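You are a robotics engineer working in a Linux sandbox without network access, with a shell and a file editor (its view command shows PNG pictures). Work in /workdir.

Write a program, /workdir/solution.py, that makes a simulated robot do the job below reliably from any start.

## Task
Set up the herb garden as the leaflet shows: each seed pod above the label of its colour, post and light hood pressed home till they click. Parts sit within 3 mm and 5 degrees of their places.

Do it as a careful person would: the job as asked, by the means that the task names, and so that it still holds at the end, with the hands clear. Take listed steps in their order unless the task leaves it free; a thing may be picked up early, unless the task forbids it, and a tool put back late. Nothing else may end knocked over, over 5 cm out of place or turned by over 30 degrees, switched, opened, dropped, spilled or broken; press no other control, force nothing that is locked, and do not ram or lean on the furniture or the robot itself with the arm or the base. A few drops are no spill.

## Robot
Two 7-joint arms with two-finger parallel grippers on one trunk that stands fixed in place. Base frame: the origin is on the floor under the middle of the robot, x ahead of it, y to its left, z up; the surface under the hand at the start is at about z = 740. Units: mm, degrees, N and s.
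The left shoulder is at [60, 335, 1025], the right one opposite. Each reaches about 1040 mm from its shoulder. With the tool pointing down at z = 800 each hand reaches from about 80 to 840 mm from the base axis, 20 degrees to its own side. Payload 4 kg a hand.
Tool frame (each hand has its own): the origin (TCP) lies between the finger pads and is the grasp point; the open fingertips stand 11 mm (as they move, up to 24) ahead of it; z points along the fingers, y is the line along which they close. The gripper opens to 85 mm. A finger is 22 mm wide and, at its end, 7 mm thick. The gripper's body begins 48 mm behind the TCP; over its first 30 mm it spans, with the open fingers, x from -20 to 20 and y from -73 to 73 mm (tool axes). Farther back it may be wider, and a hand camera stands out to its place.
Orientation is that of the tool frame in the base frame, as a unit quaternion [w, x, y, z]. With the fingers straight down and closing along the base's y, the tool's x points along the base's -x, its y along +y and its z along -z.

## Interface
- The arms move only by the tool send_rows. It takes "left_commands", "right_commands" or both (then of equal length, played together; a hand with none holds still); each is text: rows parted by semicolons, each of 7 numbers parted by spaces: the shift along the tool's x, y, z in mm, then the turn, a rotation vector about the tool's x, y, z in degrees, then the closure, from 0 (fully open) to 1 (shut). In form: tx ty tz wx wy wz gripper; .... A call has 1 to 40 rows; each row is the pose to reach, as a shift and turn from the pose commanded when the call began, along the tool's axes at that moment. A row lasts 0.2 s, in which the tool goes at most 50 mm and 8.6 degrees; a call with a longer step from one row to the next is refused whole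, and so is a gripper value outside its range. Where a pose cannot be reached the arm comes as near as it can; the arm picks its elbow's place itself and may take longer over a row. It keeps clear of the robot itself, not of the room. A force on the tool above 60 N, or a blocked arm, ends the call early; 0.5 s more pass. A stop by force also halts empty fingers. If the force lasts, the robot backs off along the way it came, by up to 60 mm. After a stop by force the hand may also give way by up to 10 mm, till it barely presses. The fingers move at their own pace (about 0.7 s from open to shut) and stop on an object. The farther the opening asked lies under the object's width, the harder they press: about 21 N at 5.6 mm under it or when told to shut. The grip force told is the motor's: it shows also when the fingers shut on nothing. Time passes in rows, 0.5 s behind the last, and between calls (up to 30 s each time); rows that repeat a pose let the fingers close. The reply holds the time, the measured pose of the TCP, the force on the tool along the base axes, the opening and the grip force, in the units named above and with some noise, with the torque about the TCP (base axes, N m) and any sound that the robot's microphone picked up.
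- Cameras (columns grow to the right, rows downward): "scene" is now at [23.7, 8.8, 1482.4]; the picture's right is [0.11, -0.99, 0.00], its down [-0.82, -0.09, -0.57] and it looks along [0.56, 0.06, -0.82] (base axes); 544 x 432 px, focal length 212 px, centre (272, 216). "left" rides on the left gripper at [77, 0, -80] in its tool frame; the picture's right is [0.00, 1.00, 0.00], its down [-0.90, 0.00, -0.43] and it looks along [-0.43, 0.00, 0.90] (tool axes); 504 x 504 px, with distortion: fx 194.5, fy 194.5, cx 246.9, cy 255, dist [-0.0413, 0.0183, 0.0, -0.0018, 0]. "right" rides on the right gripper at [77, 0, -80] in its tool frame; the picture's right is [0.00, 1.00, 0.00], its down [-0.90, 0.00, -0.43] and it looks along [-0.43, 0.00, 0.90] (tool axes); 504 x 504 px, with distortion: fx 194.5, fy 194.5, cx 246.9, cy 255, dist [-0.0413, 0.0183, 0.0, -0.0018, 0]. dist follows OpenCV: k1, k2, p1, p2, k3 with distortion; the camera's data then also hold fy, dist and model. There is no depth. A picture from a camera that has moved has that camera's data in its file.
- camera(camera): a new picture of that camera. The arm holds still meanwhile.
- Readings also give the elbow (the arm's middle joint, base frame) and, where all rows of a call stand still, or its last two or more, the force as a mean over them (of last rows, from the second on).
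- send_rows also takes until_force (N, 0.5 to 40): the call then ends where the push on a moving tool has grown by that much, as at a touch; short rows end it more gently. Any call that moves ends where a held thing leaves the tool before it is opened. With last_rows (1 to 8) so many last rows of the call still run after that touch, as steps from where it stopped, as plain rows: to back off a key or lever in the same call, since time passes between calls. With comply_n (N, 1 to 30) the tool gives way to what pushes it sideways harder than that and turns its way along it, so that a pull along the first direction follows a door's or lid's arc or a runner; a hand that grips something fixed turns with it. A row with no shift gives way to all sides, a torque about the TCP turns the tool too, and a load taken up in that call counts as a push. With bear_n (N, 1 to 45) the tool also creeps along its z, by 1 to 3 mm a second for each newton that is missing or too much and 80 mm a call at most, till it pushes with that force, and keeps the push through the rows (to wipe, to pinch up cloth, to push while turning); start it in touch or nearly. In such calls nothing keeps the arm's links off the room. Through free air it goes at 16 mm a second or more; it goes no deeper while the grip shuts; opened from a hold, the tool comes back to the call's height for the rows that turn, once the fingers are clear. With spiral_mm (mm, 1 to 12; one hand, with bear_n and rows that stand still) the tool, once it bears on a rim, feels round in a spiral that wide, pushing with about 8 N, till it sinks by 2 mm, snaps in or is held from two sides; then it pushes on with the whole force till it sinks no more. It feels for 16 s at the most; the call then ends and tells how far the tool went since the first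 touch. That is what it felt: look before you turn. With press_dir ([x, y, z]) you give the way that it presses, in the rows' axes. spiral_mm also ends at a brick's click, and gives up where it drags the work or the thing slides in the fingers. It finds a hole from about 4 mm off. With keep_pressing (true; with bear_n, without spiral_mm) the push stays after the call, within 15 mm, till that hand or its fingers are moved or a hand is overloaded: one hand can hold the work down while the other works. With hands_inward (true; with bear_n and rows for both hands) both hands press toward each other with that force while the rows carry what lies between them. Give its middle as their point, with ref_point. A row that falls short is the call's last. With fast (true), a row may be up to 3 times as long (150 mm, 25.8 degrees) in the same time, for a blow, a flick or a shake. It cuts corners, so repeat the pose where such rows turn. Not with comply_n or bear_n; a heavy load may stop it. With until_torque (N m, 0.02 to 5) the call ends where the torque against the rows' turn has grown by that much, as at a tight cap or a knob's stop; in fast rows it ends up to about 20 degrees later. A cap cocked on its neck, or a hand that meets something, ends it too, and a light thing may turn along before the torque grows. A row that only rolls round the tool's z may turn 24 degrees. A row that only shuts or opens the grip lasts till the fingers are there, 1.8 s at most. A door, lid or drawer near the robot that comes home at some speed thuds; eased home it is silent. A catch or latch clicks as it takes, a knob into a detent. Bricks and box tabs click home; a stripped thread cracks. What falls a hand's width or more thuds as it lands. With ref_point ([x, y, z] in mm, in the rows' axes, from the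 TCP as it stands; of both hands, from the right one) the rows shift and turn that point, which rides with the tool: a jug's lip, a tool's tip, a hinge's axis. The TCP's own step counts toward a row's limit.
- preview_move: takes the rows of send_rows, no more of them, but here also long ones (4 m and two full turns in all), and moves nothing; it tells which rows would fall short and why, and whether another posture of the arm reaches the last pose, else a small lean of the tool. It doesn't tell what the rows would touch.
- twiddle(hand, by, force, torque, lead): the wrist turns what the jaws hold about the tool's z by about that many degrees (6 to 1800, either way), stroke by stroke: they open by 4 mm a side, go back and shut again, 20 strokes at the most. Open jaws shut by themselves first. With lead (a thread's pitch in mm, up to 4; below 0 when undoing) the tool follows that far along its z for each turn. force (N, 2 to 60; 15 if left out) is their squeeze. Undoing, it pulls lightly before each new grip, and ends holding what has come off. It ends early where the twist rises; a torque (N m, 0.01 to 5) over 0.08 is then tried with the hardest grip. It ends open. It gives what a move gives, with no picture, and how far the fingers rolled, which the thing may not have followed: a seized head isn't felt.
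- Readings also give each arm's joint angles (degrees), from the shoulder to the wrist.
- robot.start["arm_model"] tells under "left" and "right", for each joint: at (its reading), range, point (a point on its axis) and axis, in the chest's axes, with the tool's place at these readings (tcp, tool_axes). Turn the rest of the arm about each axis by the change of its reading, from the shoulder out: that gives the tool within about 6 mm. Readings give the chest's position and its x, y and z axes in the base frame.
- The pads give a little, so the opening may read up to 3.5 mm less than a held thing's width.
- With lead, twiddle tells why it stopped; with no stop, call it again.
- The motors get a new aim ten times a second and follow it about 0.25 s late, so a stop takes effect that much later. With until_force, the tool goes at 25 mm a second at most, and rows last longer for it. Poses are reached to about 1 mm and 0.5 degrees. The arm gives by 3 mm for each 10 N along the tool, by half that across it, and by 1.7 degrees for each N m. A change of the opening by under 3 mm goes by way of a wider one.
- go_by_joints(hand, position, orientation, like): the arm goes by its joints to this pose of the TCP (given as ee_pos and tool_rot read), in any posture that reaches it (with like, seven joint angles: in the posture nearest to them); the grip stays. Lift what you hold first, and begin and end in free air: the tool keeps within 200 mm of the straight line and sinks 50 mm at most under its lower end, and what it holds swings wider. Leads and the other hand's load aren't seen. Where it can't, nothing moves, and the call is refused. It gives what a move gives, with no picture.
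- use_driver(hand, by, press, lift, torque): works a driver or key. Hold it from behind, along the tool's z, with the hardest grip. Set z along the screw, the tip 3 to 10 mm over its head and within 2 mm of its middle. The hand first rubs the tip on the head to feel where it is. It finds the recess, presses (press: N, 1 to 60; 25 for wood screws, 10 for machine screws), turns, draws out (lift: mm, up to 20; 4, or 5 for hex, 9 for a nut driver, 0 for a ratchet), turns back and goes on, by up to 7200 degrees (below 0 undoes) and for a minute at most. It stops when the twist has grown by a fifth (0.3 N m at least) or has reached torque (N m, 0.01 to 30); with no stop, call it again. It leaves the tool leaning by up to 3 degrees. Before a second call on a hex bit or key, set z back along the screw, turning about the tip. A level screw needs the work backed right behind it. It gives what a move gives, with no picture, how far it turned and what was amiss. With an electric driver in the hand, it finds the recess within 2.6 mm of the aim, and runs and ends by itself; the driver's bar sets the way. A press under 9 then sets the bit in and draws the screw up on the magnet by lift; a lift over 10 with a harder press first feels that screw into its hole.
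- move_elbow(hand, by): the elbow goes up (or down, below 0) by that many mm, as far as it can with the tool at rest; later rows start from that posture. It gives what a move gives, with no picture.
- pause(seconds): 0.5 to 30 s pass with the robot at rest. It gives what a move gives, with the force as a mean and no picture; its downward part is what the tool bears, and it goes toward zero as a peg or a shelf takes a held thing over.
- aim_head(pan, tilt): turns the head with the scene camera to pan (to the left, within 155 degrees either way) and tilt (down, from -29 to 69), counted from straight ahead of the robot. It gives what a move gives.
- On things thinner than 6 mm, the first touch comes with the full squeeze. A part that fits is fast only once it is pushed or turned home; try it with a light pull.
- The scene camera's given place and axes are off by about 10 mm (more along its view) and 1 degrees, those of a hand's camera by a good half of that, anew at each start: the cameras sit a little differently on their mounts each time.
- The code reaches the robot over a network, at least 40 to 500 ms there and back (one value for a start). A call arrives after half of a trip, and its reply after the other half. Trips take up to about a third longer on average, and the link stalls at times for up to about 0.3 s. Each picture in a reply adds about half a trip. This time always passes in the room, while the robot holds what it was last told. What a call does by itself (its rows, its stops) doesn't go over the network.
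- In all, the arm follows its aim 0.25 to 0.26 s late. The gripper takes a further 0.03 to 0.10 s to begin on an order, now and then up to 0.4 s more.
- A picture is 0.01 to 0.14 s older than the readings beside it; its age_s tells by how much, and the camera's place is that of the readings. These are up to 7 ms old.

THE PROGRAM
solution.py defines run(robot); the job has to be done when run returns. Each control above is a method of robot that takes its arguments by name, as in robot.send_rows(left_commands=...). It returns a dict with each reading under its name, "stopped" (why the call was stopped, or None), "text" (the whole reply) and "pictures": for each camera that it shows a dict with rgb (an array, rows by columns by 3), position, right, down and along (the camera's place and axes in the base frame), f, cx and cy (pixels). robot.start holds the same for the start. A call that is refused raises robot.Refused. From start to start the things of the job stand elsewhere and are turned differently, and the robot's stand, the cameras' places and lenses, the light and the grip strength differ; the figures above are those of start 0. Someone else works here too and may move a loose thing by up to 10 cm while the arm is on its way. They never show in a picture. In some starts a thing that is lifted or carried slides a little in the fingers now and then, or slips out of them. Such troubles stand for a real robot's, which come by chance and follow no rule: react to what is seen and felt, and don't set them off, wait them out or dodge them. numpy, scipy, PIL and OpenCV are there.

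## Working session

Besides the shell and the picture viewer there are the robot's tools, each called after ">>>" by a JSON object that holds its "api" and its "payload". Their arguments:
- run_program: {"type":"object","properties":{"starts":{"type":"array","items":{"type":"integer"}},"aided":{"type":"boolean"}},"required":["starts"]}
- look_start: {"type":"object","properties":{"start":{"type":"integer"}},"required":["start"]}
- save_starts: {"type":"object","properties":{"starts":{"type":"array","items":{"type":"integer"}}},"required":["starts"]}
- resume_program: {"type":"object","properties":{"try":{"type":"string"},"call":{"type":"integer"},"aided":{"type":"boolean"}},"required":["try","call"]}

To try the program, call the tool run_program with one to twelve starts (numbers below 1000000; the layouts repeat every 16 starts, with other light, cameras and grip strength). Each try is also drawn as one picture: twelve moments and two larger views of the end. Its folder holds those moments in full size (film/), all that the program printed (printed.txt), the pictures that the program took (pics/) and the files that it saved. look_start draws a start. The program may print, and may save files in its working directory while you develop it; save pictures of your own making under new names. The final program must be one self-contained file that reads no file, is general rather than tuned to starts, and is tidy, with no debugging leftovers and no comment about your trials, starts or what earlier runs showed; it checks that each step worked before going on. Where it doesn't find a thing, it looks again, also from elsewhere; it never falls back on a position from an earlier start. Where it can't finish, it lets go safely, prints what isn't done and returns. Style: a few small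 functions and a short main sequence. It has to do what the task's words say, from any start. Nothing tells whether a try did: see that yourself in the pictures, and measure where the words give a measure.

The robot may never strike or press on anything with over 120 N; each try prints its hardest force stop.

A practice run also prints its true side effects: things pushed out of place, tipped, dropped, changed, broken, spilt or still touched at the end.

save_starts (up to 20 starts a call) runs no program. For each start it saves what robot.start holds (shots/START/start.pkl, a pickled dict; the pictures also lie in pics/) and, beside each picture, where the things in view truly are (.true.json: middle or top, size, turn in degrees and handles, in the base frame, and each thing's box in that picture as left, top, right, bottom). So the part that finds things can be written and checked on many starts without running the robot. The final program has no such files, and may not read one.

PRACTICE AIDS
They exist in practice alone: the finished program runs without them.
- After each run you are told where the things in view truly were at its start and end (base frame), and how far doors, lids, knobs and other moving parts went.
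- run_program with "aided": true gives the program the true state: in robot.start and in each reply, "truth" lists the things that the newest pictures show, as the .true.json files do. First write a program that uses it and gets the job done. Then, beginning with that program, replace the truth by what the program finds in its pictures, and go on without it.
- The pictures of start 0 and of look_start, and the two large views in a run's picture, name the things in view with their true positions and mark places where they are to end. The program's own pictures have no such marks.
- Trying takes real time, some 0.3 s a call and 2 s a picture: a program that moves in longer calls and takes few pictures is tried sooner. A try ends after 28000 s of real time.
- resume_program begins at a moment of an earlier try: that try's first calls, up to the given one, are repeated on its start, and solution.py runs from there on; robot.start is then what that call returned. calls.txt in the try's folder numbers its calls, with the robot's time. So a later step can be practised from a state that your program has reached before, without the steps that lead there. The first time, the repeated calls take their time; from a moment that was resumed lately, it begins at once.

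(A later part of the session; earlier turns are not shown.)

```bash
cd /workdir; cat src/d_view.py src/e_fit.py src/f_find.py; cat dev/rs.py dev/t51.py dev/show.py
```

```text
# ---------------------------------------------------------------- pictures

class View:
    """One picture of a hand camera."""

    def __init__(self, arm, picture):
        self.arm, self.picture, self.tool = arm, picture, arm.pose
        u, _, v = np.linalg.svd(np.c_[picture["right"], picture["down"], picture["along"]])
        self.mount = pose(*picture["position"])
        self.mount[:3, :3] = u @ v
        self.rgb = np.asarray(picture["rgb"], np.float32) + 1
        self.fingers = [apply(self.tool, piece) for piece in finger_pieces(arm.opening)]

    @property
    def frame(self):
        return self.mount @ pose(*self.arm.camera_fix)

    def project(self, points):
        lens = self.picture
        k1, k2, p1, p2, k3 = lens["dist"]
        q = apply(inv(self.frame), points)
        x, y = (np.clip(q[..., i] / np.maximum(q[..., 2], 1e-3), -4, 4) for i in (0, 1))
        r = x * x + y * y
        g = 1 + r * (k1 + r * (k2 + r * k3))
        return np.stack([lens["f"] * (x * g + 2 * p1 * x * y + p2 * (r + 2 * x * x)) + lens["cx"] - 0.5,
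                         lens["fy"] * (y * g + p1 * (r + 2 * y * y) + 2 * p2 * x * y) + lens["cy"] - 0.5], -1)

    def cover(self, pieces, margin):
        """Mask of the pixels on or near these convex pieces."""
        mask = np.zeros(self.rgb.shape[:2], np.uint8)
        for piece in pieces:
            cv2.fillConvexPoly(mask, cv2.convexHull(np.round(self.project(piece)).astype(np.int32)), 1)
        return cv2.dilate(mask, np.ones((2 * margin + 1,) * 2, np.uint8)) > 0

    def lookup(self, image, points):
        """The picture's values where these points show, and whether they are in sight."""
        uv = self.project(points)
        at = np.moveaxis(uv[..., ::-1], -1, 0)
        return map_coordinates(image, at, order=1), map_coordinates(self.open, at, order=0)

    @cached_property
    def open(self):
        mask = np.zeros(self.rgb.shape[:2], bool)
        mask[4:-4, 4:-4] = True
        return mask & ~self.cover(self.fingers, 3)

    @cached_property
    def balanced(self):
        """The picture with the table made grey."""
        return self.rgb / np.float32(np.exp([0, *self.arm.wood[:2]]))

    @cached_property
    def logs(self):
        r, g, b = np.log(cv2.GaussianBlur(self.rgb, (0, 0), 0.8)).transpose(2, 0, 1)
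        return np.stack([g - r, b - r, (r + g + b) / 3])

    @cached_property
    def tint(self):
        """Log of green over red, blue over red and brightness, all 0 on the bare table."""
        return self.logs - self.arm.wood[:, None, None]

    def shows(self, colour, points):
        """For each point: whether it shows this colour, and whether it is in sight."""
        low, high = np.reshape(TINTS[colour], (2, 3, 1, 1))
        value, seen = self.lookup(1.0 * ((self.tint > low) & (self.tint < high)).all(0), points)
        return value * seen, seen


def grid(xs, ys, zs):
    return np.stack(np.meshgrid(xs, ys, zs, indexing="ij"), -1).squeeze()


def wood_colour(views):
    """The commonest colour on the table."""
    table = grid(np.arange(320, 780, 8), np.arange(-400, 600, 8), [TABLE])
    samples = np.hstack([[value[seen] for value, seen in (view.lookup(layer, table) for layer in view.logs)]
                         for view in views])
    colour = np.percentile(samples, 35, axis=1)
    for _ in range(4):
        colour = np.median(samples[:, (abs(samples[:2].T - colour[:2]) < 0.05).all(1)], axis=1)
    return colour


class Clutter:
    """Room taken by things that are not part of the job: leaflets, walls, other kits."""
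    LOW, STEP = np.array([420.0, -600.0, TABLE + 8]), 8.0

    def __init__(self, views, known):
        cells = self.LOW + self.STEP * grid(range(85), range(175), range(14))
        votes, free = np.zeros(cells.shape[:3]), np.zeros(cells.shape[:3], bool)
        for view in views:
            a, b, _ = view.tint
            other = cv2.dilate(((abs(a) > 0.045) | (abs(b) > 0.075)).astype(np.uint8), np.ones((3, 3))) > 0
            taken, seen = view.lookup(1.0 * (other & ~view.cover(known, 7)), cells)
            votes += seen
            free |= seen & (taken < 0.5)
        self.taken = ~free & (votes > 0)
        self.taken = np.logical_and.accumulate(maximum_filter(self.taken, (3, 3, 1)), axis=2) & self.taken
        self.field = distance_transform_edt(~self.taken, self.STEP) - distance_transform_edt(self.taken, self.STEP) / 2

    def room(self, points):
        """Distance of each point from the clutter; what stands tall is taken to go on upward."""
        at = (np.asarray(points) - self.LOW) / self.STEP
        return map_coordinates(self.field, np.c_[at[:, :2], at[:, 2].clip(0, 13)].T, order=1, cval=199) - 2

# ---------------------------------------------------------------- measuring

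# How far a thing may be from where it is thought to be: x, y, z (mm), yaw, pitch, roll (degrees).
CAMERA_PLAY = (3.5, 3.5, 7.0, 0.5, 0.5, 0.5)
STANDING = (10.0, 10.0, 0.05, 10.0, 0.01, 0.01)
ASKEW = (15.0, 15.0, 10.0, 20.0, 20.0, 20.0)
IN_HAND = (1.0, 0.5, 1.5, 0.3, 1.0, 0.01)
SLID = (3.0, 0.5, 5.0, 4.0, 4.0, 1.5)


def silhouette(eye, outline, T):
    """Points along the silhouette as seen from `eye`, and the outward normal of the sight cone at each."""
    cones, points, normals = [], [], []
    for piece in (*outline.pieces, *outline.beside):
        rays = apply(T, piece) - eye
        ahead = rays.mean(0)
        across = np.cross(ahead, [0.6, 0.8, 0.0])
        flat = rays @ np.c_[across, np.cross(ahead, across) / np.linalg.norm(ahead)] / (rays @ ahead)[:, None]
        corners = rays[cv2.convexHull(np.float32(flat * 1000), returnPoints=False)[:, 0]]
        after = np.roll(corners, -1, 0)
        outward = np.cross(after, corners)
        outward /= np.linalg.norm(outward, axis=1)[:, None] + 1e-9
        ends = np.cumsum(np.linalg.norm(after - corners, axis=1))
        along = np.arange(0.7, ends[-1], 1.5)
        side = np.searchsorted(ends, along)
        back = (ends[side] - along) / np.diff(ends, prepend=0)[side]
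        points.append(after[side] + back[:, None] * (corners - after)[side])
        normals.append(outward[side])
        cones.append(outward)
    keep = []
    for k, rays in enumerate(points):
        outside = [(rays @ cone.T).max(1) > 0 for j, cone in enumerate(cones) if j != k]
        own = np.full(len(rays), k < len(outline.pieces))
        keep.append(np.all([own, *(flag != outline.hole for flag in outside)], axis=0))
    keep = np.concatenate(keep)
    return np.vstack(points)[keep] + eye, np.vstack(normals)[keep]


def find_edges(view, outline, T, reach, visible, floor=0):
    """Looks across the silhouette for its edge.

    Gives the points, the outward gradient (pixels per mm) and how many pixels the edge
    lies outside of each, NaN where there is none.
    """
    points, normals = silhouette(view.frame[:3, 3], outline, T)
    uv = view.project(points)
    travelled = np.cumsum(np.linalg.norm(np.diff(uv, axis=0, prepend=uv[:1]), axis=1))
    keep = (np.diff(travelled // 2.5, prepend=-1) > 0) & map_coordinates(visible, uv.T[::-1], order=0)
    keep &= points[:, 2] > floor
    points, normals, uv = points[keep], normals[keep], uv[keep]
    sight = points - view.frame[:3, 3]
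    tangent = view.project(points + np.cross(sight, normals) / np.linalg.norm(sight, axis=1)[:, None] * 0.1) - uv
    outward = tangent[:, ::-1] * [1, -1] / np.linalg.norm(tangent, axis=1)[:, None]
    scale = ((view.project(points + 0.1 * normals) - uv) * outward).sum(1) * 10
    outward *= np.sign(scale)[:, None]
    if not len(points):
        return points, normals, scale
    steps = np.arange(-reach - 2, reach + 2.01, 0.25)
    where = np.float32(uv[:, None] + steps[:, None] * outward[:, None])
    colours = cv2.remap(view.balanced, where[..., 0], where[..., 1], cv2.INTER_CUBIC, None, cv2.BORDER_REPLICATE)
    profile = colours @ np.atleast_2d(MIXES[outline.mix]).T / colours.mean((1, 2), keepdims=True)
    slope = (gaussian_filter1d(profile, 3, axis=1, order=1, mode="nearest") * (4 if outline.hole else -4)).max(2)
    peaks = (slope > np.roll(slope, 1, 1)) & (slope >= np.roll(slope, -1, 1)) & (abs(steps) <= reach)
    merit = np.where(peaks & (slope > 0.07), slope * np.exp(-0.5 * (steps / reach) ** 2), 0)
    best = merit.argmax(1)
    return points, normals * abs(scale)[:, None], np.where(merit.max(1) > 0, steps[best], np.nan)


def lever(frame, points, gradient):
    """Change of each edge (pixels) per mm and degree that the points move in `frame`."""
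    pull, arm = gradient @ frame[:3, :3], apply(inv(frame), points)
    return np.c_[pull, np.radians(np.cross(arm, pull)[:, ::-1])]


def fit(views, parts, play, hiding=(), pivot=None, arms=(), reaches=(6, 4, 2, 2), floor=0):
    """Moves the parts, within `play` (mm and degrees about a level frame or `pivot`), onto their edges.

    The cameras of `arms` are corrected along with them. Gives for each part the share of its
    silhouette that was found.
    """
    movers = list(parts) + list(arms)
    spread = np.concatenate([play] * len(parts) + [CAMERA_PLAY] * len(arms))
    moved = np.concatenate([np.zeros(6)] * len(parts) + [arm.camera_fix for arm in arms])
    frames = [pose(*part.middle) if pivot is None else pivot for part in parts]
    starts = [inv(frame) @ part.T for frame, part in zip(frames, parts)]
    visible = [view.open & ~view.cover(hiding, 2) for view in views]
    for reach in reaches:
        rows, offsets, owners = [], [], []
        for (view, mask), (k, part) in product(zip(views, visible), enumerate(parts)):
            for outline in part.kind.outlines:
                points, gradient, offset = find_edges(view, outline, part.T, reach, mask, floor)
                block = np.zeros((len(points), len(movers), 6))
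                block[:, k] = lever(frames[k] @ pose(*moved[6 * k:6 * k + 3]), points, gradient)
                if view.arm in arms:
                    block[:, movers.index(view.arm)] = -lever(view.frame, points, gradient)
                rows.append(block.reshape(len(points), moved.size) * spread)
                offsets.append(offset)
                owners.append(np.full(len(points), k))
        offsets, owners = np.concatenate(offsets), np.concatenate(owners)
        found = ~np.isnan(offsets)
        A, b, step = np.vstack(rows)[found], offsets[found], np.zeros(moved.size)
        for width in (reach / 2, reach / 3, reach / 5, reach / 5):
            weighted = A.T / (1 + ((b - A @ step) / width) ** 2)
            step = np.linalg.solve(weighted @ A + np.eye(moved.size), weighted @ b - moved / spread)
        moved += step * spread
        for k, part in enumerate(parts):
            part.T = frames[k] @ pose(*moved[6 * k:6 * k + 6]) @ starts[k]
        for k, arm in enumerate(arms, len(parts)):
            arm.camera_fix = moved[6 * k:6 * k + 6].copy()
    hits = owners[found][abs(b - A @ step) < 1.0]
    return np.bincount(hits, minlength=len(parts)) / (np.bincount(owners, minlength=len(parts)) + 4)


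def held_part(arm, view):
    """The part in the hand, followed in the picture if it is of a kind that shows well there."""
    name = arm.part.name
    for play, reaches in ((IN_HAND, (5, 3, 2)), (SLID, (14, 10, 6, 4, 2, 2))) * (name in ("deck", "pot", "dome")):
        part = Part(name, arm.pose @ arm.hold)
        if fit([view], [part], play, pivot=arm.pose, reaches=reaches)[0] > 0.68:
            return part
    return Part(name, arm.pose @ arm.hold)


def spins(part):
    """Whether it is round and stands on one of its ends, so that its turn does not matter."""
    return part.kind.turns == ANY and abs(part.T[2, 2]) > 0.9


def play_of(part):
    """How a part that rests somewhere may have moved."""
    return (10.0, 10.0, 0.05, 0.01, 0.01, 0.01) if spins(part) else STANDING


# ---------------------------------------------------------------- finding

def patches(views, mark, z, count):
    """Where a patch of this colour and size shows best at height z: x, y and turn."""
    colour, half_x, half_y, _ = mark
    cells = grid(np.arange(240, 1100, 4), np.arange(-520, 760, 4), [z])
    hits, seen = np.sum([view.shows(colour, cells) for view in views], axis=0)
    share = hits / (seen + 1.0)
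    steps = 4 * np.arange(-(half_x // 4) - 5, half_x // 4 + 6)
    turns, scores = range(0, 180, 3) if half_x > half_y else (0,), []
    for turn in turns:
        local = abs(grid(steps, steps, [0]) @ pose(yaw=turn)[:3, :2]) - [half_x - 12, half_y - 12]
        outside = np.linalg.norm(local.clip(0), axis=2) - 12
        patch, ring = outside < -1, (outside > 3) & (outside < 11)
        scores.append(cv2.filter2D(share, -1, patch / patch.sum() - ring / ring.sum()))
    best, turn = np.max(scores, axis=0), np.argmax(scores, axis=0)
    peaks = sorted(zip(*np.nonzero((best == maximum_filter(best, 9)) & (best > 0.12))), key=lambda at: -best[at])
    return [(*cells[at][:2], turns[turn[at]], best[at]) for at in peaks[:count]]


def resting(name, lie, level):
    """A part that lies this way on this level."""
    return Part(name, raised(lie, level - Part(name, lie).foot))


def pieces_above(parts, level):
    return [piece for part in parts for piece in part.pieces if piece[:, 2].max() > level + 3]


def right_way_round(views, part):
    """1, or less for a post whose dark cap is not to be seen at its top end."""
    if part.name != "post":
        return 1
    hits, seen = np.sum([view.shows("dark", apply(part.T, [[0, 0, 161]])) for view in views], axis=(0, 2))
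    return min(0.7 + 0.5 * hits / max(seen, 1), 1)


def best_lie(views, rest, x, y, turn, hiding=()):
    """Fits a resting part with its mark near x, y in every turn; gives the best one and its support."""
    _, half_x, half_y, height = rest.mark
    mark = apply(rest.T, [0, 0, height])
    yaws = (0, 180) if half_x > half_y else (0,) if spins(rest) else ANY[::2]
    tries = [Part(rest.name, pose(x, y, 0, turn + yaw) @ pose(*-mark[:2]) @ rest.T) for yaw in yaws]
    support = fit(views, tries, STANDING, hiding, reaches=(7, 4, 3, 2))
    support *= [right_way_round(views, part) for part in tries]
    return support.max(), tries[support.argmax()]


def candidates(views, name, count, known, level=TABLE, lies=(UPRIGHT,)):
    """Places where a part of this kind may rest on this level, each with its merit."""
    for rest in (resting(name, lie, level) for lie in lies):
        z = apply(rest.T, [0, 0, rest.mark[3]])[2]
        for x, y, turn, clearness in patches(views, rest.mark, z, count + 4):
            if room([[x, y, z]], known)[0] > 2:
                support, part = best_lie(views, rest, x, y, turn, pieces_above(known, max(level, z - 35)))
                yield support * clearness ** 0.5, part


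def centred(name, T):
    """A part with its middle at T."""
    return Part(name, T @ pose(z=-KINDS[name].blocks[0][-1] / 2))


def winnow(views, tries, reaches, keep):
    """Fits each of these parts freely; gives the best few, with their support."""
    support = np.concatenate([fit(views, tries[i:i + 8], ASKEW, reaches=reaches) for i in range(0, len(tries), 8)])
    support *= [right_way_round(views, part) for part in tries]
    return [(support[i], tries[i]) for i in np.argsort(-support)[:keep]]


def slants(name, place):
    return [centred(name, pose(*place, yaw, pitch)) for yaw, pitch in product(ANY[::4], (20, 60, 105, 150))]


def unspun(part):
    """A round part as it lies, with its turn about its own axis taken out."""
    return centred(part.name, pose(*part.middle, leaning_toward(part.T), lean_of(part.T)))


def best_slant(views, part):
    """A small part as it was found or, if that shows clearly better, at another slant."""
    tries = [other for _, other in winnow(views, slants(part.name, part.middle), (5, 3, 2), 4)]
    (support, rival), = winnow(views, tries, (4, 3, 2, 2), 1)
    return unspun(rival) if support > fit(views, [part], play_of(part))[0] + 0.06 else part


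def askew(views, name, built):
    """Places where a part of this kind may rest on or against the garden at any slant, each with its merit."""
    def is_new(part):
        return all(np.linalg.norm(part.middle - other.middle) > 27 for other in built if other.name == name)

    if name in SMALL:
        spots = [*product(range(-144, 145, 18), range(-36, 37, 18)), *product((-9, 9), (54, 72))]
        tries = [centred(name, built[0].T @ pose(*spot, z)) for spot in spots for z in (82, 100)]
        places = []
        for _, part in winnow(views, tries, (7, 4, 3), 40):
            if is_new(part) and all(np.linalg.norm(part.middle - place) > 6 for place in places):
                places.append(part.middle)
        tries = [part for place in places[:7] for part in slants(name, place)]
    else:
        lies = KINDS[name].falls or [pose(roll=roll) for roll in range(-60, 61, 30)]
        tries = [centred(name, pose(x, y, z, turn + flip, pitch) @ lie) for z in TABLE + np.array([40, 100, 160])
                 for x, y, turn, _ in patches(views, Part(name, lies[0]).mark, z, 1)
                 for flip, pitch, lie in product((0, 180), (-18, 0, 18), lies)]
    if tries:
        tries = [part for _, part in winnow(views, tries, (5, 3, 2) if name in SMALL else (14, 10, 7, 5), 8)]
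        for support, part in winnow(views, tries, (4, 3, 2, 2), 8):
            propped = part.middle[2] > TABLE + 24 and part.foot > TABLE - 8 and room(part.body, built).min() < 8
            if propped and is_new(part):
                yield 1.5 * (support - 0.49), unspun(part) if name in SMALL else part


def read_labels(views, garden):
    """The colours of the labels on the tank's front, in the order of the holes, if they are plain."""
    spots = np.array([[apply(garden, (u + du, -50, z)) for du in (-12, 0, 12) for z in (45, 50, 55)] for u in HOLES])
    facing = [view for view in views if apply(inv(garden), view.frame[:3, 3])[1] < -65]
    votes = {colour: sum((view.shows(colour, spots)[0].mean(1) for view in facing), np.zeros(4)) for colour in COLOURS}
    second, best = sorted((sum(votes[colour][i] for i, colour in enumerate(order)), order)
                          for order in permutations(COLOURS))[-2:]
    return best[1] if best[0] - second[0] > 0.8 else None
"""offline re-survey: job_at(rundir, call) -> job, views, truth"""
from sv import *
import re
def calls(d): return sorted(int(f.split('/c')[-1][:-4]) for f in glob.glob(d+'/c[0-9]*.pkl'))
def surveys(d): return [int(l.split()[1]) for l in open(d+'/log.txt') if l.startswith('survey')]
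def job_at(d,call):
    arms,get=load_run(d); C=[k for k in calls(d) if get(k)[1]['where'][-1]=='survey' and k<=call]
    cache=d+'/job0.pkl'; j=saved_job(32); j.arms=[arms['right'],arms['left']]; j.surveys=2
    if not os.path.exists(cache):
        V=[get(k)[0] for k in C[:8]]; j.clutter=j.garden=None; j.loose=[]; j.find_garden(V); j.find_loose(V); j.homes={p.name:p.T for p in j.loose}
        j.stand=Part('stand',raised(j.homes['post'],-6)); c=Clutter(V,pieces_above(j.others(),TABLE)); pickle.dump(([(p.name,p.T) for p in j.loose],c.taken,np.float32(c.field)),open(cache,'wb'))
    j.clutter=Clutter.__new__(Clutter); H,j.clutter.taken,j.clutter.field=pickle.load(open(cache,'rb')); j.homes=dict(H); j.loose=[Part(*h) for h in H]; j.stand=Part('stand',raised(j.homes['post'],-6))
    L=open(d+'/log.txt').read().split('\n'); i=[n for n,l in enumerate(L) if l.startswith(f'survey {call} ')][0]
    m=re.search(r'\[ *(-?[\d.]+) +(-?[\d.]+) *\] (-?\d+)',L[i]); j.garden=pose(float(m[1]),float(m[2]),TABLE,float(m[3]))
    st=[eval(l[5:l.index(')')+1]) for l in L[:i] if l.startswith('STEP')]; j.placed=j.steps()[:j.steps().index(st[-1])] if st else []
    j.loose=[p for p in j.loose if any(s[0]==p.name for s in j.undone())]
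    R=[get(k) for k in C[-8:]]; tr={}
    for v,r in R:
        for t in r.get('truth') or []: tr[t['name'],tuple(t['centre'])]=t
    return j,[v for v,r in R],list(tr.values())
def short(t): w=t['name'].split(); return w[0] if w[-1]=='pod' else w[-1]
def centre(p): c,h=HT.get(p.name,(0,47)); return apply(p.T,[0,c,h/2])
if __name__=='__main__':
    d=glob.glob('/workdir/runs/'+sys.argv[1].replace('_','_start'))[0]; j,V,tr=job_at(d,int(sys.argv[2])); names=sys.argv[3:]
    j.find_garden(V); b=j.best
    def best(found,*a):
        found=list(found)
        if found and found[0][1].name in names:
            for m,p in sorted(found,key=lambda e:-e[0])[:5]: print('  ',p.name,round(m,2),centre(p),int(lean_of(p.T)))
        return b(found,*a)
    j.best=best; t=time.time(); j.find_loose(V); print(round(time.time()-t),[(short(t),t['centre'],t['yaw'],t['tilt']) for t in tr if short(t) in names])
from rs import *
for key in sys.argv[1:]:
    d,c=key.split(':'); d=glob.glob('/workdir/runs/'+d.replace('_','_start'))[0]; c=max(s for s in surveys(d) if s<=int(c)); t=time.time()
    j,V,tr=job_at(d,c); j.find_garden(V); name=j.undone()[0][0]
    T=[(t_['centre'],t_['tilt']) for t_ in tr if short(t_)==name and (t_['tilt']>2 or t_['centre'][2]>780) and all(np.linalg.norm(centre(b)-t_['centre'])>6 for b in j.built() if b.name==name)]
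    j.find_loose(V); out=[]
    for p in [p for p in j.loose if p.name==name and (lean_of(p.T)>2 or p.foot>745)]:
        pl=j.plan_seating(p,j.undone()[0]) or j.plan_aside(p)
        out.append((p.middle.round().tolist(),round(lean_of(p.T)),pl and (round(float(pl.cost),1),round(lean_of(pl.goal)),float(pl.width))))
    print(key,name,T[:2],'>',out,dict(j.missing()),round(time.time()-t),flush=True)
from common import *
import sys
ims=[]
for a in sys.argv[1:]:
    d,k=a.split(':'); d=glob.glob('/workdir/runs/'+d.replace('_','_start'))[0]
    r=pickle.load(open(f'{d}/c{int(k):03d}.pkl','rb')); im=list(r['pictures'].values())[0]['rgb']; im=np.clip(im*(130/np.median(im[:300])),0,255).astype(np.uint8).copy()
    cv2.putText(im,a,(5,495),0,.7,(255,255,0),2); ims.append(im)
sheet(ims,'a.png',min(3,len(ims)) if len(ims)!=4 else 2)
```

```bash
cd /workdir; ls runs/028_start154 runs/028_start154/pics | head -40; awk '/^127|^ *127/,0' runs/028_start154/log.txt | head -0; grep -n "" runs/028_start154/log.txt | sed -n 1,5p; cat dev/spy.py | head -120
```

```text
runs/028_start154:
c004.pkl
c006.pkl
c008.pkl
c010.pkl
c014.pkl
c016.pkl
c018.pkl
c020.pkl
c024.pkl
c028.pkl
c030.pkl
c032.pkl
c034.pkl
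c036.pkl
c040.pkl
c045.pkl
c047.pkl
c049.pkl
c051.pkl
c053.pkl
c056.pkl
c060.pkl
c064.pkl
c066.pkl
c068.pkl
c070.pkl
c072.pkl
c076.pkl
c080.pkl
c082.pkl
c084.pkl
c086.pkl
c088.pkl
c092.pkl
c096.pkl
c098.pkl
c100.pkl
c106.pkl
c108.pkl
1:survey 20 ('green', 'blue', 'red', 'yellow') [471.7  25.4] -132 [('deck', 710, 9, 745, 0), ('hood', 593, 430, 752, 0), ('post', 685, -216, 831, 0), ('green', 648, 210, 763, 0), ('blue', 386, 211, 764, 0), ('red', 664, 278, 764, 0), ('yellow', 803, 357, 763, 0), ('pot', 508, 251, 759, 0), ('pot', 358, 275, 759, 0), ('pot', 571, 209, 759, 0), ('pot', 724, 223, 759, 0), ('dome', 717, -305, 758, 0), ('dome', 563, -250, 758, 0), ('dome', 451, -228, 758, 0), ('dome', 567, -365, 758, 0)] [[-6.5, -2.9, 5.0, 0.0, -0.7, 0.5], [4.2, 3.2, 7.0, -0.5, -0.4, 0.2]]
2:STEP ('deck', 0, 0) call 20
3:    24 find_garden_again tank [0.91] d [-0.1 -0.7 -0. ] -0.0 err [-1.1 -1.4 -0.  -0.3  0. ]
4:  plan 0.52 right [710.   9.] [44. 20.] [ 3. 20.] w 22
5:    28 follow deck [0.93] d [ 0.3  0.5 -0. ] -0.1 err [-0.6  0.   0.  -0.2  0. ]


import pickle, time, traceback
_log = open('log.txt', 'w')
def say(*a): print(*a, file=_log, flush=True)
class Spy:
    def __init__(s,robot): s.r=robot; s.start=robot.start; s.Refused=robot.Refused; s.f=open('spy.txt','w'); s.k=0; s.last=robot.start; s.truth=None; s.recent=[]
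    def __getattr__(s,n):
        def f(**k):
            s.k+=1
            try: r=getattr(s.r,n)(**k)
            except s.Refused as e: print(s.k,n,'REFUSED',e,file=s.f,flush=True); raise
            if n=='camera':
                d=dict(r); d['readings']={a:b for a,b in s.last.items() if a not in('pictures','truth')}; d['where']=[x.name for x in traceback.extract_stack()][-5:-2]; s.truth=r.get('truth'); s.recent.append(s.truth)
                pickle.dump(d,open(f'c{s.k:03d}.pkl','wb'))
            else:
                s.last=r; h=k.get('hand') or ('left' if 'left_commands' in k else 'right')
                print(s.k,n[:4],[x.name for x in traceback.extract_stack() if x.name not in('send','move','go','<genexpr>','f','g')][-1],r['t'],h,r[h+'_ee_pos'],'w',r[h+'_grip_width'],'F',r[h+'_ft_force'],np.round(r[h+'_joint angles']).astype(int).tolist(),(r['stopped'] or '')[:70],[l for l in r['text'].split('\n') if 'heard' in l] or '',file=s.f,flush=True)
            return r
        return f
HT={'tank':(18,70),'deck':(0,30),'pot':(0,39),'dome':(0,37),'post':(0,170),'hood':(31,24)}
def true_err(p):
    best=None
    for t in SPY.truth or []:
        w=t['name'].split(); n=w[0] if w[-1]=='pod' else w[-1]
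        if n!=p.name or (n=='pot' and w[0]!='net'): continue
        c,h=HT.get(n,(0,47)); e=apply(p.T,[0,c,h/2])-t['centre']
        if best is None or np.linalg.norm(e)<np.linalg.norm(best[:3]): best=np.r_[e,wrap(2*(yaw_of(p.T)-t['yaw']))/2*(p.kind.turns!=ANY),lean_of(p.T)-t['tilt']]
    return '' if best is None else f'err {best.round(1)}'
_fit=fit
def fit(views,parts,play,*a,**k):
    T0=parts[0].T; u=_fit(views,parts,play,*a,**k); who=traceback.extract_stack()[-2].name
    if who not in('best_lie','find_loose','calibrate','winnow','<listcomp>'): say('   ',SPY.k,who,parts[0].name,u.round(2),'d',(parts[0].T-T0)[:3,3].round(1),round(yaw_of(inv(T0)@parts[0].T),1),true_err(parts[0]))
    return u
def hook(cls,name,after=None,before=None):
    old=getattr(cls,name)
    def g(*a,**k):
        if before: before(*a)
        try: r=old(*a,**k)
        except Exception as e:
            if name=='advance': say('! TROUBLE',name,e if isinstance(e,Trouble) else 'BUG '+traceback.format_exc()[-600:].replace('\n',' / '),'call',SPY.k)
            raise
        if after: after(r,*a)
        return r
    setattr(cls,name,g)
hook(Job,'survey',lambda r,j:say('survey',SPY.k,j.labels,j.garden[:2,3].round(1),round(yaw_of(j.garden)),[(p.name,*p.middle.round().astype(int).tolist(),int(lean_of(p.T))) for p in j.loose],[a.camera_fix.round(1).tolist() for a in j.arms]))
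hook(Job,'advance',before=lambda j:j.doubt or say('STEP',j.undone()[0],'call',SPY.k))
hook(Job,'plan_aside',lambda r,j,p:say('! aside',p.name,int(lean_of(p.T)),r and int(lean_of(r.goal)),'call',SPY.k))
hook(Job,'pick',before=lambda j,p,q:say('  plan',round(q.cost,2),q.arm.side,p.T[:2,3].round(),stance(q.start@q.grasp).round(),stance(q.goal@q.grasp).round(),'w',q.width))
hook(Job,'insert',lambda r,j,arm,*a:say('  in',round(arm.pose[2,3]-r[2,3],1),'n',SPY.aims-1,'call',SPY.k),before=lambda *a:setattr(SPY,'aims',0))
hook(Job,'aim_at',before=lambda *a:setattr(SPY,'aims',SPY.aims+1))
hook(Job,'press_home',lambda r,j,arm,s:say('  pressed',round(arm.pose[2,3]-s[2,3],1),arm.clicked))
hook(Job,'aim_at',lambda r,j,arm,st,t:st[0] not in SMALL and say('   held',true_err(Part(st[0],arm.pose@arm.hold))))
_run=run
def run(robot):
    global SPY
    np.set_printoptions(suppress=True,linewidth=250); SPY=Spy(robot); t=time.process_time(); _run(SPY); say('END',SPY.k,SPY.last['t'],'cpu',round(time.process_time()-t))
```

```bash
cd /workdir; grep -A12 -m1 "^survey 12" runs/028_start154/log.txt | cut -c1-300; awk '$1>=127 && $1<=134' runs/028_start154/spy.txt | cut -c1-230; echo; grep -A22 "aside pot 83 83 call 128" runs/028_start162/log.txt | cut -c1-260; echo;  grep -A18 "aside pot 82 83 call 313" runs/028_start164/log.txt | cut -c1-260; cd dev; python3 show.py 028_154:130 028_154:132 028_162:132 028_162:134 028_164:317 028_164:319 2>&1 | tail -1; ls ../runs/028_start154/c13* ../runs/028_start162/c13* ../runs/028_start164/c31*
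```

```text
survey 122 ('green', 'blue', 'red', 'yellow') [473.8  27.4] -132 [('hood', 593, 430, 752, 0), ('post', 685, -216, 831, 0), ('green', 648, 210, 764, 0), ('blue', 386, 211, 764, 0), ('red', 665, 278, 764, 0), ('yellow', 804, 357, 763, 0), ('dome', 717, -305, 758, 0), ('dome', 563, -250, 758, 0), ('dom
    125 find_garden_again deck [0.97] d [ 0.4  1.1 -0. ] -0.1 err [-0.7  0.5 -0.  -0.5  0. ]
    125 shows_seated pot [0.18] d [ 3.2 -0.5 -0.2] -0.0 err [-40.9 -48.7  -0.2   0.    0.7]
    127 find_garden_again deck [0.96] d [ 0.1 -0.2 -0. ] -0.0 err [-0.6  0.3 -0.  -0.5  0. ]
    127 shows_seated pot [0.12] d [ 0.7 -4.8 -3.3] 0.0 err [-43.4 -53.2  -3.3   0.    0.4]
STEP ('pot', 112.0, 0) call 127
! aside pot 179 83 call 127
  plan 9.21 left [649. 175.] [-87.  50.] [-100.  -47.] w 42.0
    131 is_as_thought pot [0.85] d [ 0.1  1.1 -0. ] -0.0 err [-0.7  0.5 -0.5 -0.  -0. ]
    131 follow pot [0.85] d [-0. -0. -0.] -0.0 err [-0.7  0.5 -0.5 -0.  -0. ]
! TROUBLE advance the fingers did not get round the pot call 132
    153 find_garden deck [0.69] d [-0.6 -0.6  0.1] -0.0 err [-1.2 -0.3  0.1 -0.5  0. ]
! tilted [('net pot', [650.0, 176.0, 759.0], 133.0, 180)] found [('pot', [649.0, 175.0, 758.0], 179)] missing {}
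128 send rise 328.7 left [398.0, -56.8, 1010.3] w 53.2 F [0.5, -0.1, -0.1] [52, 34, -2, 66, 8, 86, 48]  
129 go_b by_joints 332.8 left [648.8, 188.2, 1010.1] w 53.2 F [0.3, 0.5, 1.7] [-10, 44, -1, 67, -49, 81, 111]  
130 send come_over 335.3 left [650.1, 187.3, 817.6] w 53.2 F [-0.3, -0.6, 0.4] [-11, 60, -4, 75, -52, 65, 128]  
132 send pick 338.8 left [649.1, 189.3, 773.6] w 53.2 F [0.6, -0.6, -0.1] [-11, 64, -4, 74, -54, 63, 132] stopped in row 12 (left hand): the force on the tool changed by as muc 
133 send rise 341.8 left [648.4, 189.8, 1011.1] w 53.2 F [-0.9, 0.5, 0.7] [-11, 44, -3, 67, -48, 80, 110]  
134 go_b by_joints 347.5 left [329.7, 399.9, 1030.1] w 53.2 F [0.0, 0.1, -0.2] [-9, -2, 6, 112, 0, 70, 15]  

! aside pot 83 83 call 128
  plan 6.32 left [340.  91.] [ 70. -20.] [100. -20.] w 42.0
    132 is_as_thought pot [0.5] d [-0.2  2.5 -0. ] -0.2 err [ 1.1  3.6  1.  -0.   0. ]
    132 follow pot [0.46] d [ 0.1 -0.   0. ] -0.0 err [ 1.2  3.6  1.  -0.   0. ]
    134 follow pot [0.24] d [ 2.2  2.3 -0. ] -0.2 err [ 2.8  6.   1.  -0.   0. ]
! TROUBLE advance the pot is not where it was call 134
    155 find_garden deck [0.7] d [ 0.1 -0.3  0. ] -0.0 err [0.1 1.1 0.  0.  0. ]
! tilted [('net pot', [332.0, 72.0, 759.0], -109.0, 83)] found [] missing {'pot': 1}
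survey 155 ('green', 'blue', 'red', 'yellow') [397.1 -28.9] -20 [('hood', 581, 473, 752, 0), ('post', 696, -202, 831, 0), ('green', 622, 207, 764, 0), ('blue', 699, 213, 764, 0), ('red', 697, 268, 764, 0), ('yellow', 362, 268, 764, 0), ('dome', 720, -353, 758,
    159 find_garden_again deck [0.91] d [-1.5  0.2 -0. ] 0.1 err [-1.3  1.3 -0.   0.1  0. ]
    159 shows_seated pot [0.17] d [ 0.   2.7 -0.2] 0.0 err [ 60.  -18.9  -0.2  -0.    0.5]
    161 find_garden_again deck [0.98] d [ 0.4  0.1 -0. ] 0.0 err [-0.9  1.3 -0.   0.2  0. ]
    161 shows_seated pot [0.28] d [ 3.9  2.4 -2.8] -0.0 err [ 64.3 -19.1  -2.8  -0.    0.4]
STEP ('pot', 112.0, 0) call 161
! TROUBLE advance the pot is not to be seen call 161
    181 find_garden deck [0.71] d [ 1.  -0.5  0. ] -0.0 err [0.1 0.8 0.  0.2 0. ]
! tilted [('net pot', [332.0, 72.0, 759.0], -109.0, 83)] found [('pot', [333.0, 74.0, 759.0], 179)] missing {}
survey 181 ('green', 'blue', 'red', 'yellow') [397.1 -29.2] -20 [('hood', 580, 473, 752, 0), ('post', 696, -202, 831, 0), ('green', 622, 207, 764, 0), ('blue', 699, 213, 764, 0), ('red', 697, 268, 764, 0), ('yellow', 362, 267, 764, 0), ('dome', 720, -353, 758,
    184 find_garden_again deck [0.97] d [-0.8  0.6  0. ] -0.1 err [-0.7  1.4  0.   0.1  0. ]
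    184 shows_seated pot [0.18] d [ 1.8  2.8 -0.4] -0.0 err [ 62.4 -18.8  -0.4  -0.    0.6]
    186 find_garden_again deck [0.96] d [-0.1 -0.1 -0. ] 0.1 err [-0.8  1.3 -0.   0.1  0. ]
    186 shows_seated pot [0.22] d [ 4.2  1.4 -1.7] 0.0 err [ 64.8 -20.3  -1.7  -0.    0.3]
STEP ('pot', 112.0, 0) call 186

! aside pot 82 83 call 313
  plan 7.09 left [519.  89.] [  5. -10.] [-20. -10.] w 39
    317 is_as_thought pot [0.48] d [ 2.9 -0.  -0. ] -0.3 err [ 2.5 -0.3  1.  -0.  -0. ]
    317 follow pot [0.52] d [ 0.9  0.  -0. ] -0.0 err [ 3.3 -0.3  1.  -0.  -0. ]
    319 follow pot [0.34] d [3.5 0.9 0. ] 0.1 err [ 7.1  0.7  1.  -0.  -0. ]
! TROUBLE advance the pot is not where it was call 319
    340 find_garden deck [0.69] d [-0.2 -0.6  0. ] 0.1 err [-0.2 -0.4  0.   0.3  0. ]
! tilted [('net pot', [520.0, 70.0, 759.0], 178.0, 83)] found [('pot', [520.0, 70.0, 760.0], 82)] missing {}
survey 340 ('green', 'blue', 'red', 'yellow') [412.8  23.6] -68 [('hood', 557, 440, 752, 0), ('post', 684, -222, 831, 0), ('green', 723, 257, 764, 0), ('blue', 705, 311, 764, 0), ('red', 619, 9, 763, 0), ('yellow', 767, 348, 764, 0), ('dome', 558, -213, 758, 0
    343 find_garden_again deck [0.95] d [ 0.4  1.  -0. ] -0.1 err [ 0.2  0.6 -0.   0.2  0. ]
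    343 shows_seated pot [0.22] d [ 2.8  2.1 -0.7] 0.0 err [ 27.5 -56.9  -0.7   0.    0.6]
    345 find_garden_again deck [0.96] d [ 0.  -0.2 -0. ] -0.1 err [ 0.3  0.4 -0.   0.1  0. ]
    345 shows_seated pot [0.26] d [ 3.9 -2.1 -2.8] 0.0 err [ 28.4 -61.5  -2.8   0.    0.3]
STEP ('pot', 112.0, 0) call 345
! aside pot 82 83 call 345
  plan 6.41 left [518.  89.] [  7. -10.] [-20. -10.] w 39
    349 is_as_thought pot [0.51] d [ 0.8  0.1 -0. ] -0.3 err [ 0.2 -0.4  1.  -0.  -0. ]
    349 follow pot [0.49] d [-0.2  0.1 -0. ] -0.0 err [-0.1 -0.3  1.  -0.  -0. ]
    351 follow pot [0.3] d [ 2.3 -0.3  0. ] 0.1 err [ 2.6 -0.5  1.  -0.  -0. ]
FileNotFoundError: [Errno 2] No such file or directory: '/workdir/runs/028_start154/c130.pkl'
../runs/028_start154/c131.pkl
../runs/028_start154/c137.pkl
../runs/028_start154/c139.pkl
../runs/028_start162/c132.pkl
../runs/028_start162/c134.pkl
../runs/028_start162/c139.pkl
../runs/028_start164/c311.pkl
../runs/028_start164/c313.pkl
../runs/028_start164/c317.pkl
../runs/028_start164/c319.pkl
```

```bash
cd /workdir/dev; python3 show.py 028_154:131 028_162:132 028_162:134 028_164:317 028_164:319 028_162:190 2>&1 | tail -1; ls -la a.png ../a.png 2>/dev/null; cat common.py sv.py
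```

```text
-rw-r--r-- 1 agent agent 1872374 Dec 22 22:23 a.png
import pickle,glob,sys,json,time,os
for f in sorted(glob.glob('/workdir/src/[a-y]_*.py')): exec(compile(open(f).read(),f,'exec'))
class Rb: pass
def arms_for(start):
    rb=Rb(); rb.start=start; return {s:Arm(rb,s) for s in('left','right')}
def view_of(r,arms):
    side,pic=list(r['pictures'].items())[0]; a=arms[side]
    if 'readings' in r: a.reading=r['readings']
    return View(a,pic)
def survey(s):
    L=pickle.load(open(f'/workdir/runs/010_start{s}/survey.pkl','rb')); arms=arms_for(pickle.load(open(f'/workdir/shots/{s}/start.pkl','rb')))
    tr={}
    for r in L:
        for t in r['truth']: tr[t['name'],tuple(t['centre'])]=t
    return arms,[view_of(r,arms) for r in L[:9]],list(tr.values())
def sheet(ims,f,cols):
    h=max(i.shape[0] for i in ims); w=max(i.shape[1] for i in ims); W=np.zeros((h*((len(ims)+cols-1)//cols),w*cols,3),np.uint8)
    for i,m in enumerate(ims):
        m=np.clip(m,0,255); W[i//cols*h:i//cols*h+m.shape[0],i%cols*w:i%cols*w+m.shape[1]]=m if m.ndim==3 else m[...,None]
    cv2.imwrite('/workdir/dev/'+f,W[...,::-1])
HT={'tank':(18,70),'deck':(0,30),'pot':(0,39),'dome':(0,37),'post':(0,170),'hood':(31,24)}
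def truth_parts(tr):
    out=[]
    for t in tr:
        w=t['name'].split(); n=w[0] if w[-1]=='pod' else w[-1]
        if n not in KINDS or (n=='pot' and w[0]!='net'): continue
        c,h=HT.get(n,(0,47)); T=pose(*t['centre'],t['yaw'])@pose(0,-c,-h/2)
        if abs(T[2,3]-740)<1.1: T[2,3]=740
        p=Part(n,T); p.raw=t; out.append(p)
    return out
def run_pics(d):
    s=int(d.split('start')[-1]); st=pickle.load(open(f'/workdir/shots/{s}/start.pkl','rb')); arms=arms_for(st)
    V=[View(a,st['pictures'][k]) for k,a in arms.items()]; F=sorted(glob.glob(d+'/p[0-9]*.pkl')); tr={}
    for f in F[:7]:
        r=pickle.load(open(f,'rb')); V.append(view_of(r,arms))
        for t in r['truth']: tr[t['name'],tuple(t['centre'])]=t
    return arms,V,list(tr.values()),F[7:]
def all_surveys():
    for s in (1,2,3,4,8,10,12,15): yield (s,*survey(s))
    for d in sorted(glob.glob('/workdir/runs/01[12]_*')): yield (int(d.split('start')[-1]),*run_pics(d)[:3])
def set_wood(arms,V):
    for a in arms.values(): a.wood=wood_colour([v for v in V if v.arm is a])
def overlay(v,parts,size=300,hiding=(),gain=1.4):
    Q=[];O=[]
    for p in parts:
        for o in p.kind.outlines:
            P,g,off=find_edges(v,o,p.T,2,v.open&~v.cover(hiding,2)); Q.append(v.project(P)); O.append(off)
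    q=np.vstack(Q); O=np.concatenate(O)
    if not len(q): return np.zeros((size,size,3))
    c=(q.min(0)+q.max(0))/2; h=(q.max(0)-q.min(0)).max()/2+10; k=size/2/h
    im=cv2.warpAffine(np.clip(v.rgb*gain*110/np.median(v.rgb[:300]),0,255).astype(np.uint8),np.array([[k,0,size/2-k*c[0]],[0,k,size/2-k*c[1]]]),(size,size),flags=cv2.INTER_CUBIC)
    for a,o in zip((q-c)*k+size/2,O): cv2.circle(im,tuple(np.round(a).astype(int)),1,(0,255,255) if abs(o)<1 else (255,0,255),-1)
    return im
def load_run(d,upto=9):
    """arms (calibrated as in the run), function k->(view,reply)"""
    import re
    F=sorted(glob.glob(d+'/c[0-9]*.pkl'),key=lambda f:int(f.split('/c')[-1][:-4])); R=[pickle.load(open(f,'rb')) for f in F[:8]]
    arms=arms_for(R[0]['readings']); V=[view_of(r,arms) for r in R]; set_wood(arms,V)
    l=[l for l in open(d+'/log.txt') if l.startswith('survey')][0]; fx=eval(l[l.rindex('[['):])
    arms['right'].camera_fix,arms['left'].camera_fix=np.array(fx[0]),np.array(fx[1])
    def get(k):
        r=pickle.load(open(f'{d}/c{k:03d}.pkl','rb')); return view_of(r,arms),r
    return arms,get
def aided_pics(pat):
    for d in sorted(glob.glob('/workdir/runs/01[12]_*')):
        s=int(d.split('start')[-1]); arms=arms_for(pickle.load(open(f'/workdir/shots/{s}/start.pkl','rb')))
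        for k,(f,w) in pickle.load(open(d+'/cal.pkl','rb')).items(): arms[k].camera_fix,arms[k].wood=f,w
        for f in sorted(glob.glob(f'{d}/p*_{pat}.pkl')):
            r=pickle.load(open(f,'rb')); yield s,view_of(r,arms),r
from common import *
np.set_printoptions(suppress=True,linewidth=220,precision=1)
LOOKOUTS.update(left=(),right=())
def job_for(arms,V):
    j=Job.__new__(Job); j.arms=[arms['right'],arms['left']]; j.garden=j.clutter=j.labels=j.stand=None; j.loose=[]; j.placed=[]; j.surveys=0; j.mistaken=[]
    j.first_views=list(V); j.make_way=lambda a:None
    def co(arm,T,w): j.note=(arm.side,T[:3,3].round(),stance(T).round(),apply(inv(j.garden)@T,[77,0,-80]).round()); raise Trouble('look')
    j.come_over=co; j.note=''
    for a in j.arms: a.open=lambda w:None
    try: j.survey()
    except Trouble as e:
        if str(e)!='look': raise
    del j.make_way,j.come_over
    for a in j.arms: del a.open
    return j
if __name__=='__main__':
  for s,arms,V,tr in all_surveys():
    if s%2!=int(sys.argv[1]): continue
    t0=time.time(); j=job_for(arms,V)
    P=truth_parts(tr); err=sorted([(round(min(gap(p.T,q.T)+(abs(wrap(len(p.kind.turns)*yaw_of(inv(p.T)@q.T)))/3 if len(p.kind.turns)<3 else 0) for q in j.others() if q.name==p.name),1).item(),p.name) for p in P])[-3:]
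    print(s,err,j.labels==COLOURS,j.note,round(time.time()-t0),flush=True)
    pickle.dump((j.garden,[(p.name,p.T) for p in j.loose],j.stand.T,j.clutter.taken,j.clutter.field,[(a.camera_fix,a.wood) for a in j.arms]),open(f'job{s}.pkl','wb'))
def saved_job(s):
    g,loose,stand,taken,field,cal=pickle.load(open(f'/workdir/dev/job{s}.pkl','rb'))
    arms=arms_for(pickle.load(open(f'/workdir/shots/{s}/start.pkl','rb')))
    j=Job.__new__(Job); j.arms=[arms['right'],arms['left']]; j.garden=g; j.labels=COLOURS; j.stand=Part('stand',stand); j.loose=[Part(*p) for p in loose]; j.placed=[]; j.mistaken=[]; j.failures=0; j.chance=np.random.default_rng(0); j.homes={p.name:p.T for p in j.loose}
    j.clutter=Clutter.__new__(Clutter); j.clutter.taken,j.clutter.field=taken,field
    return j
```

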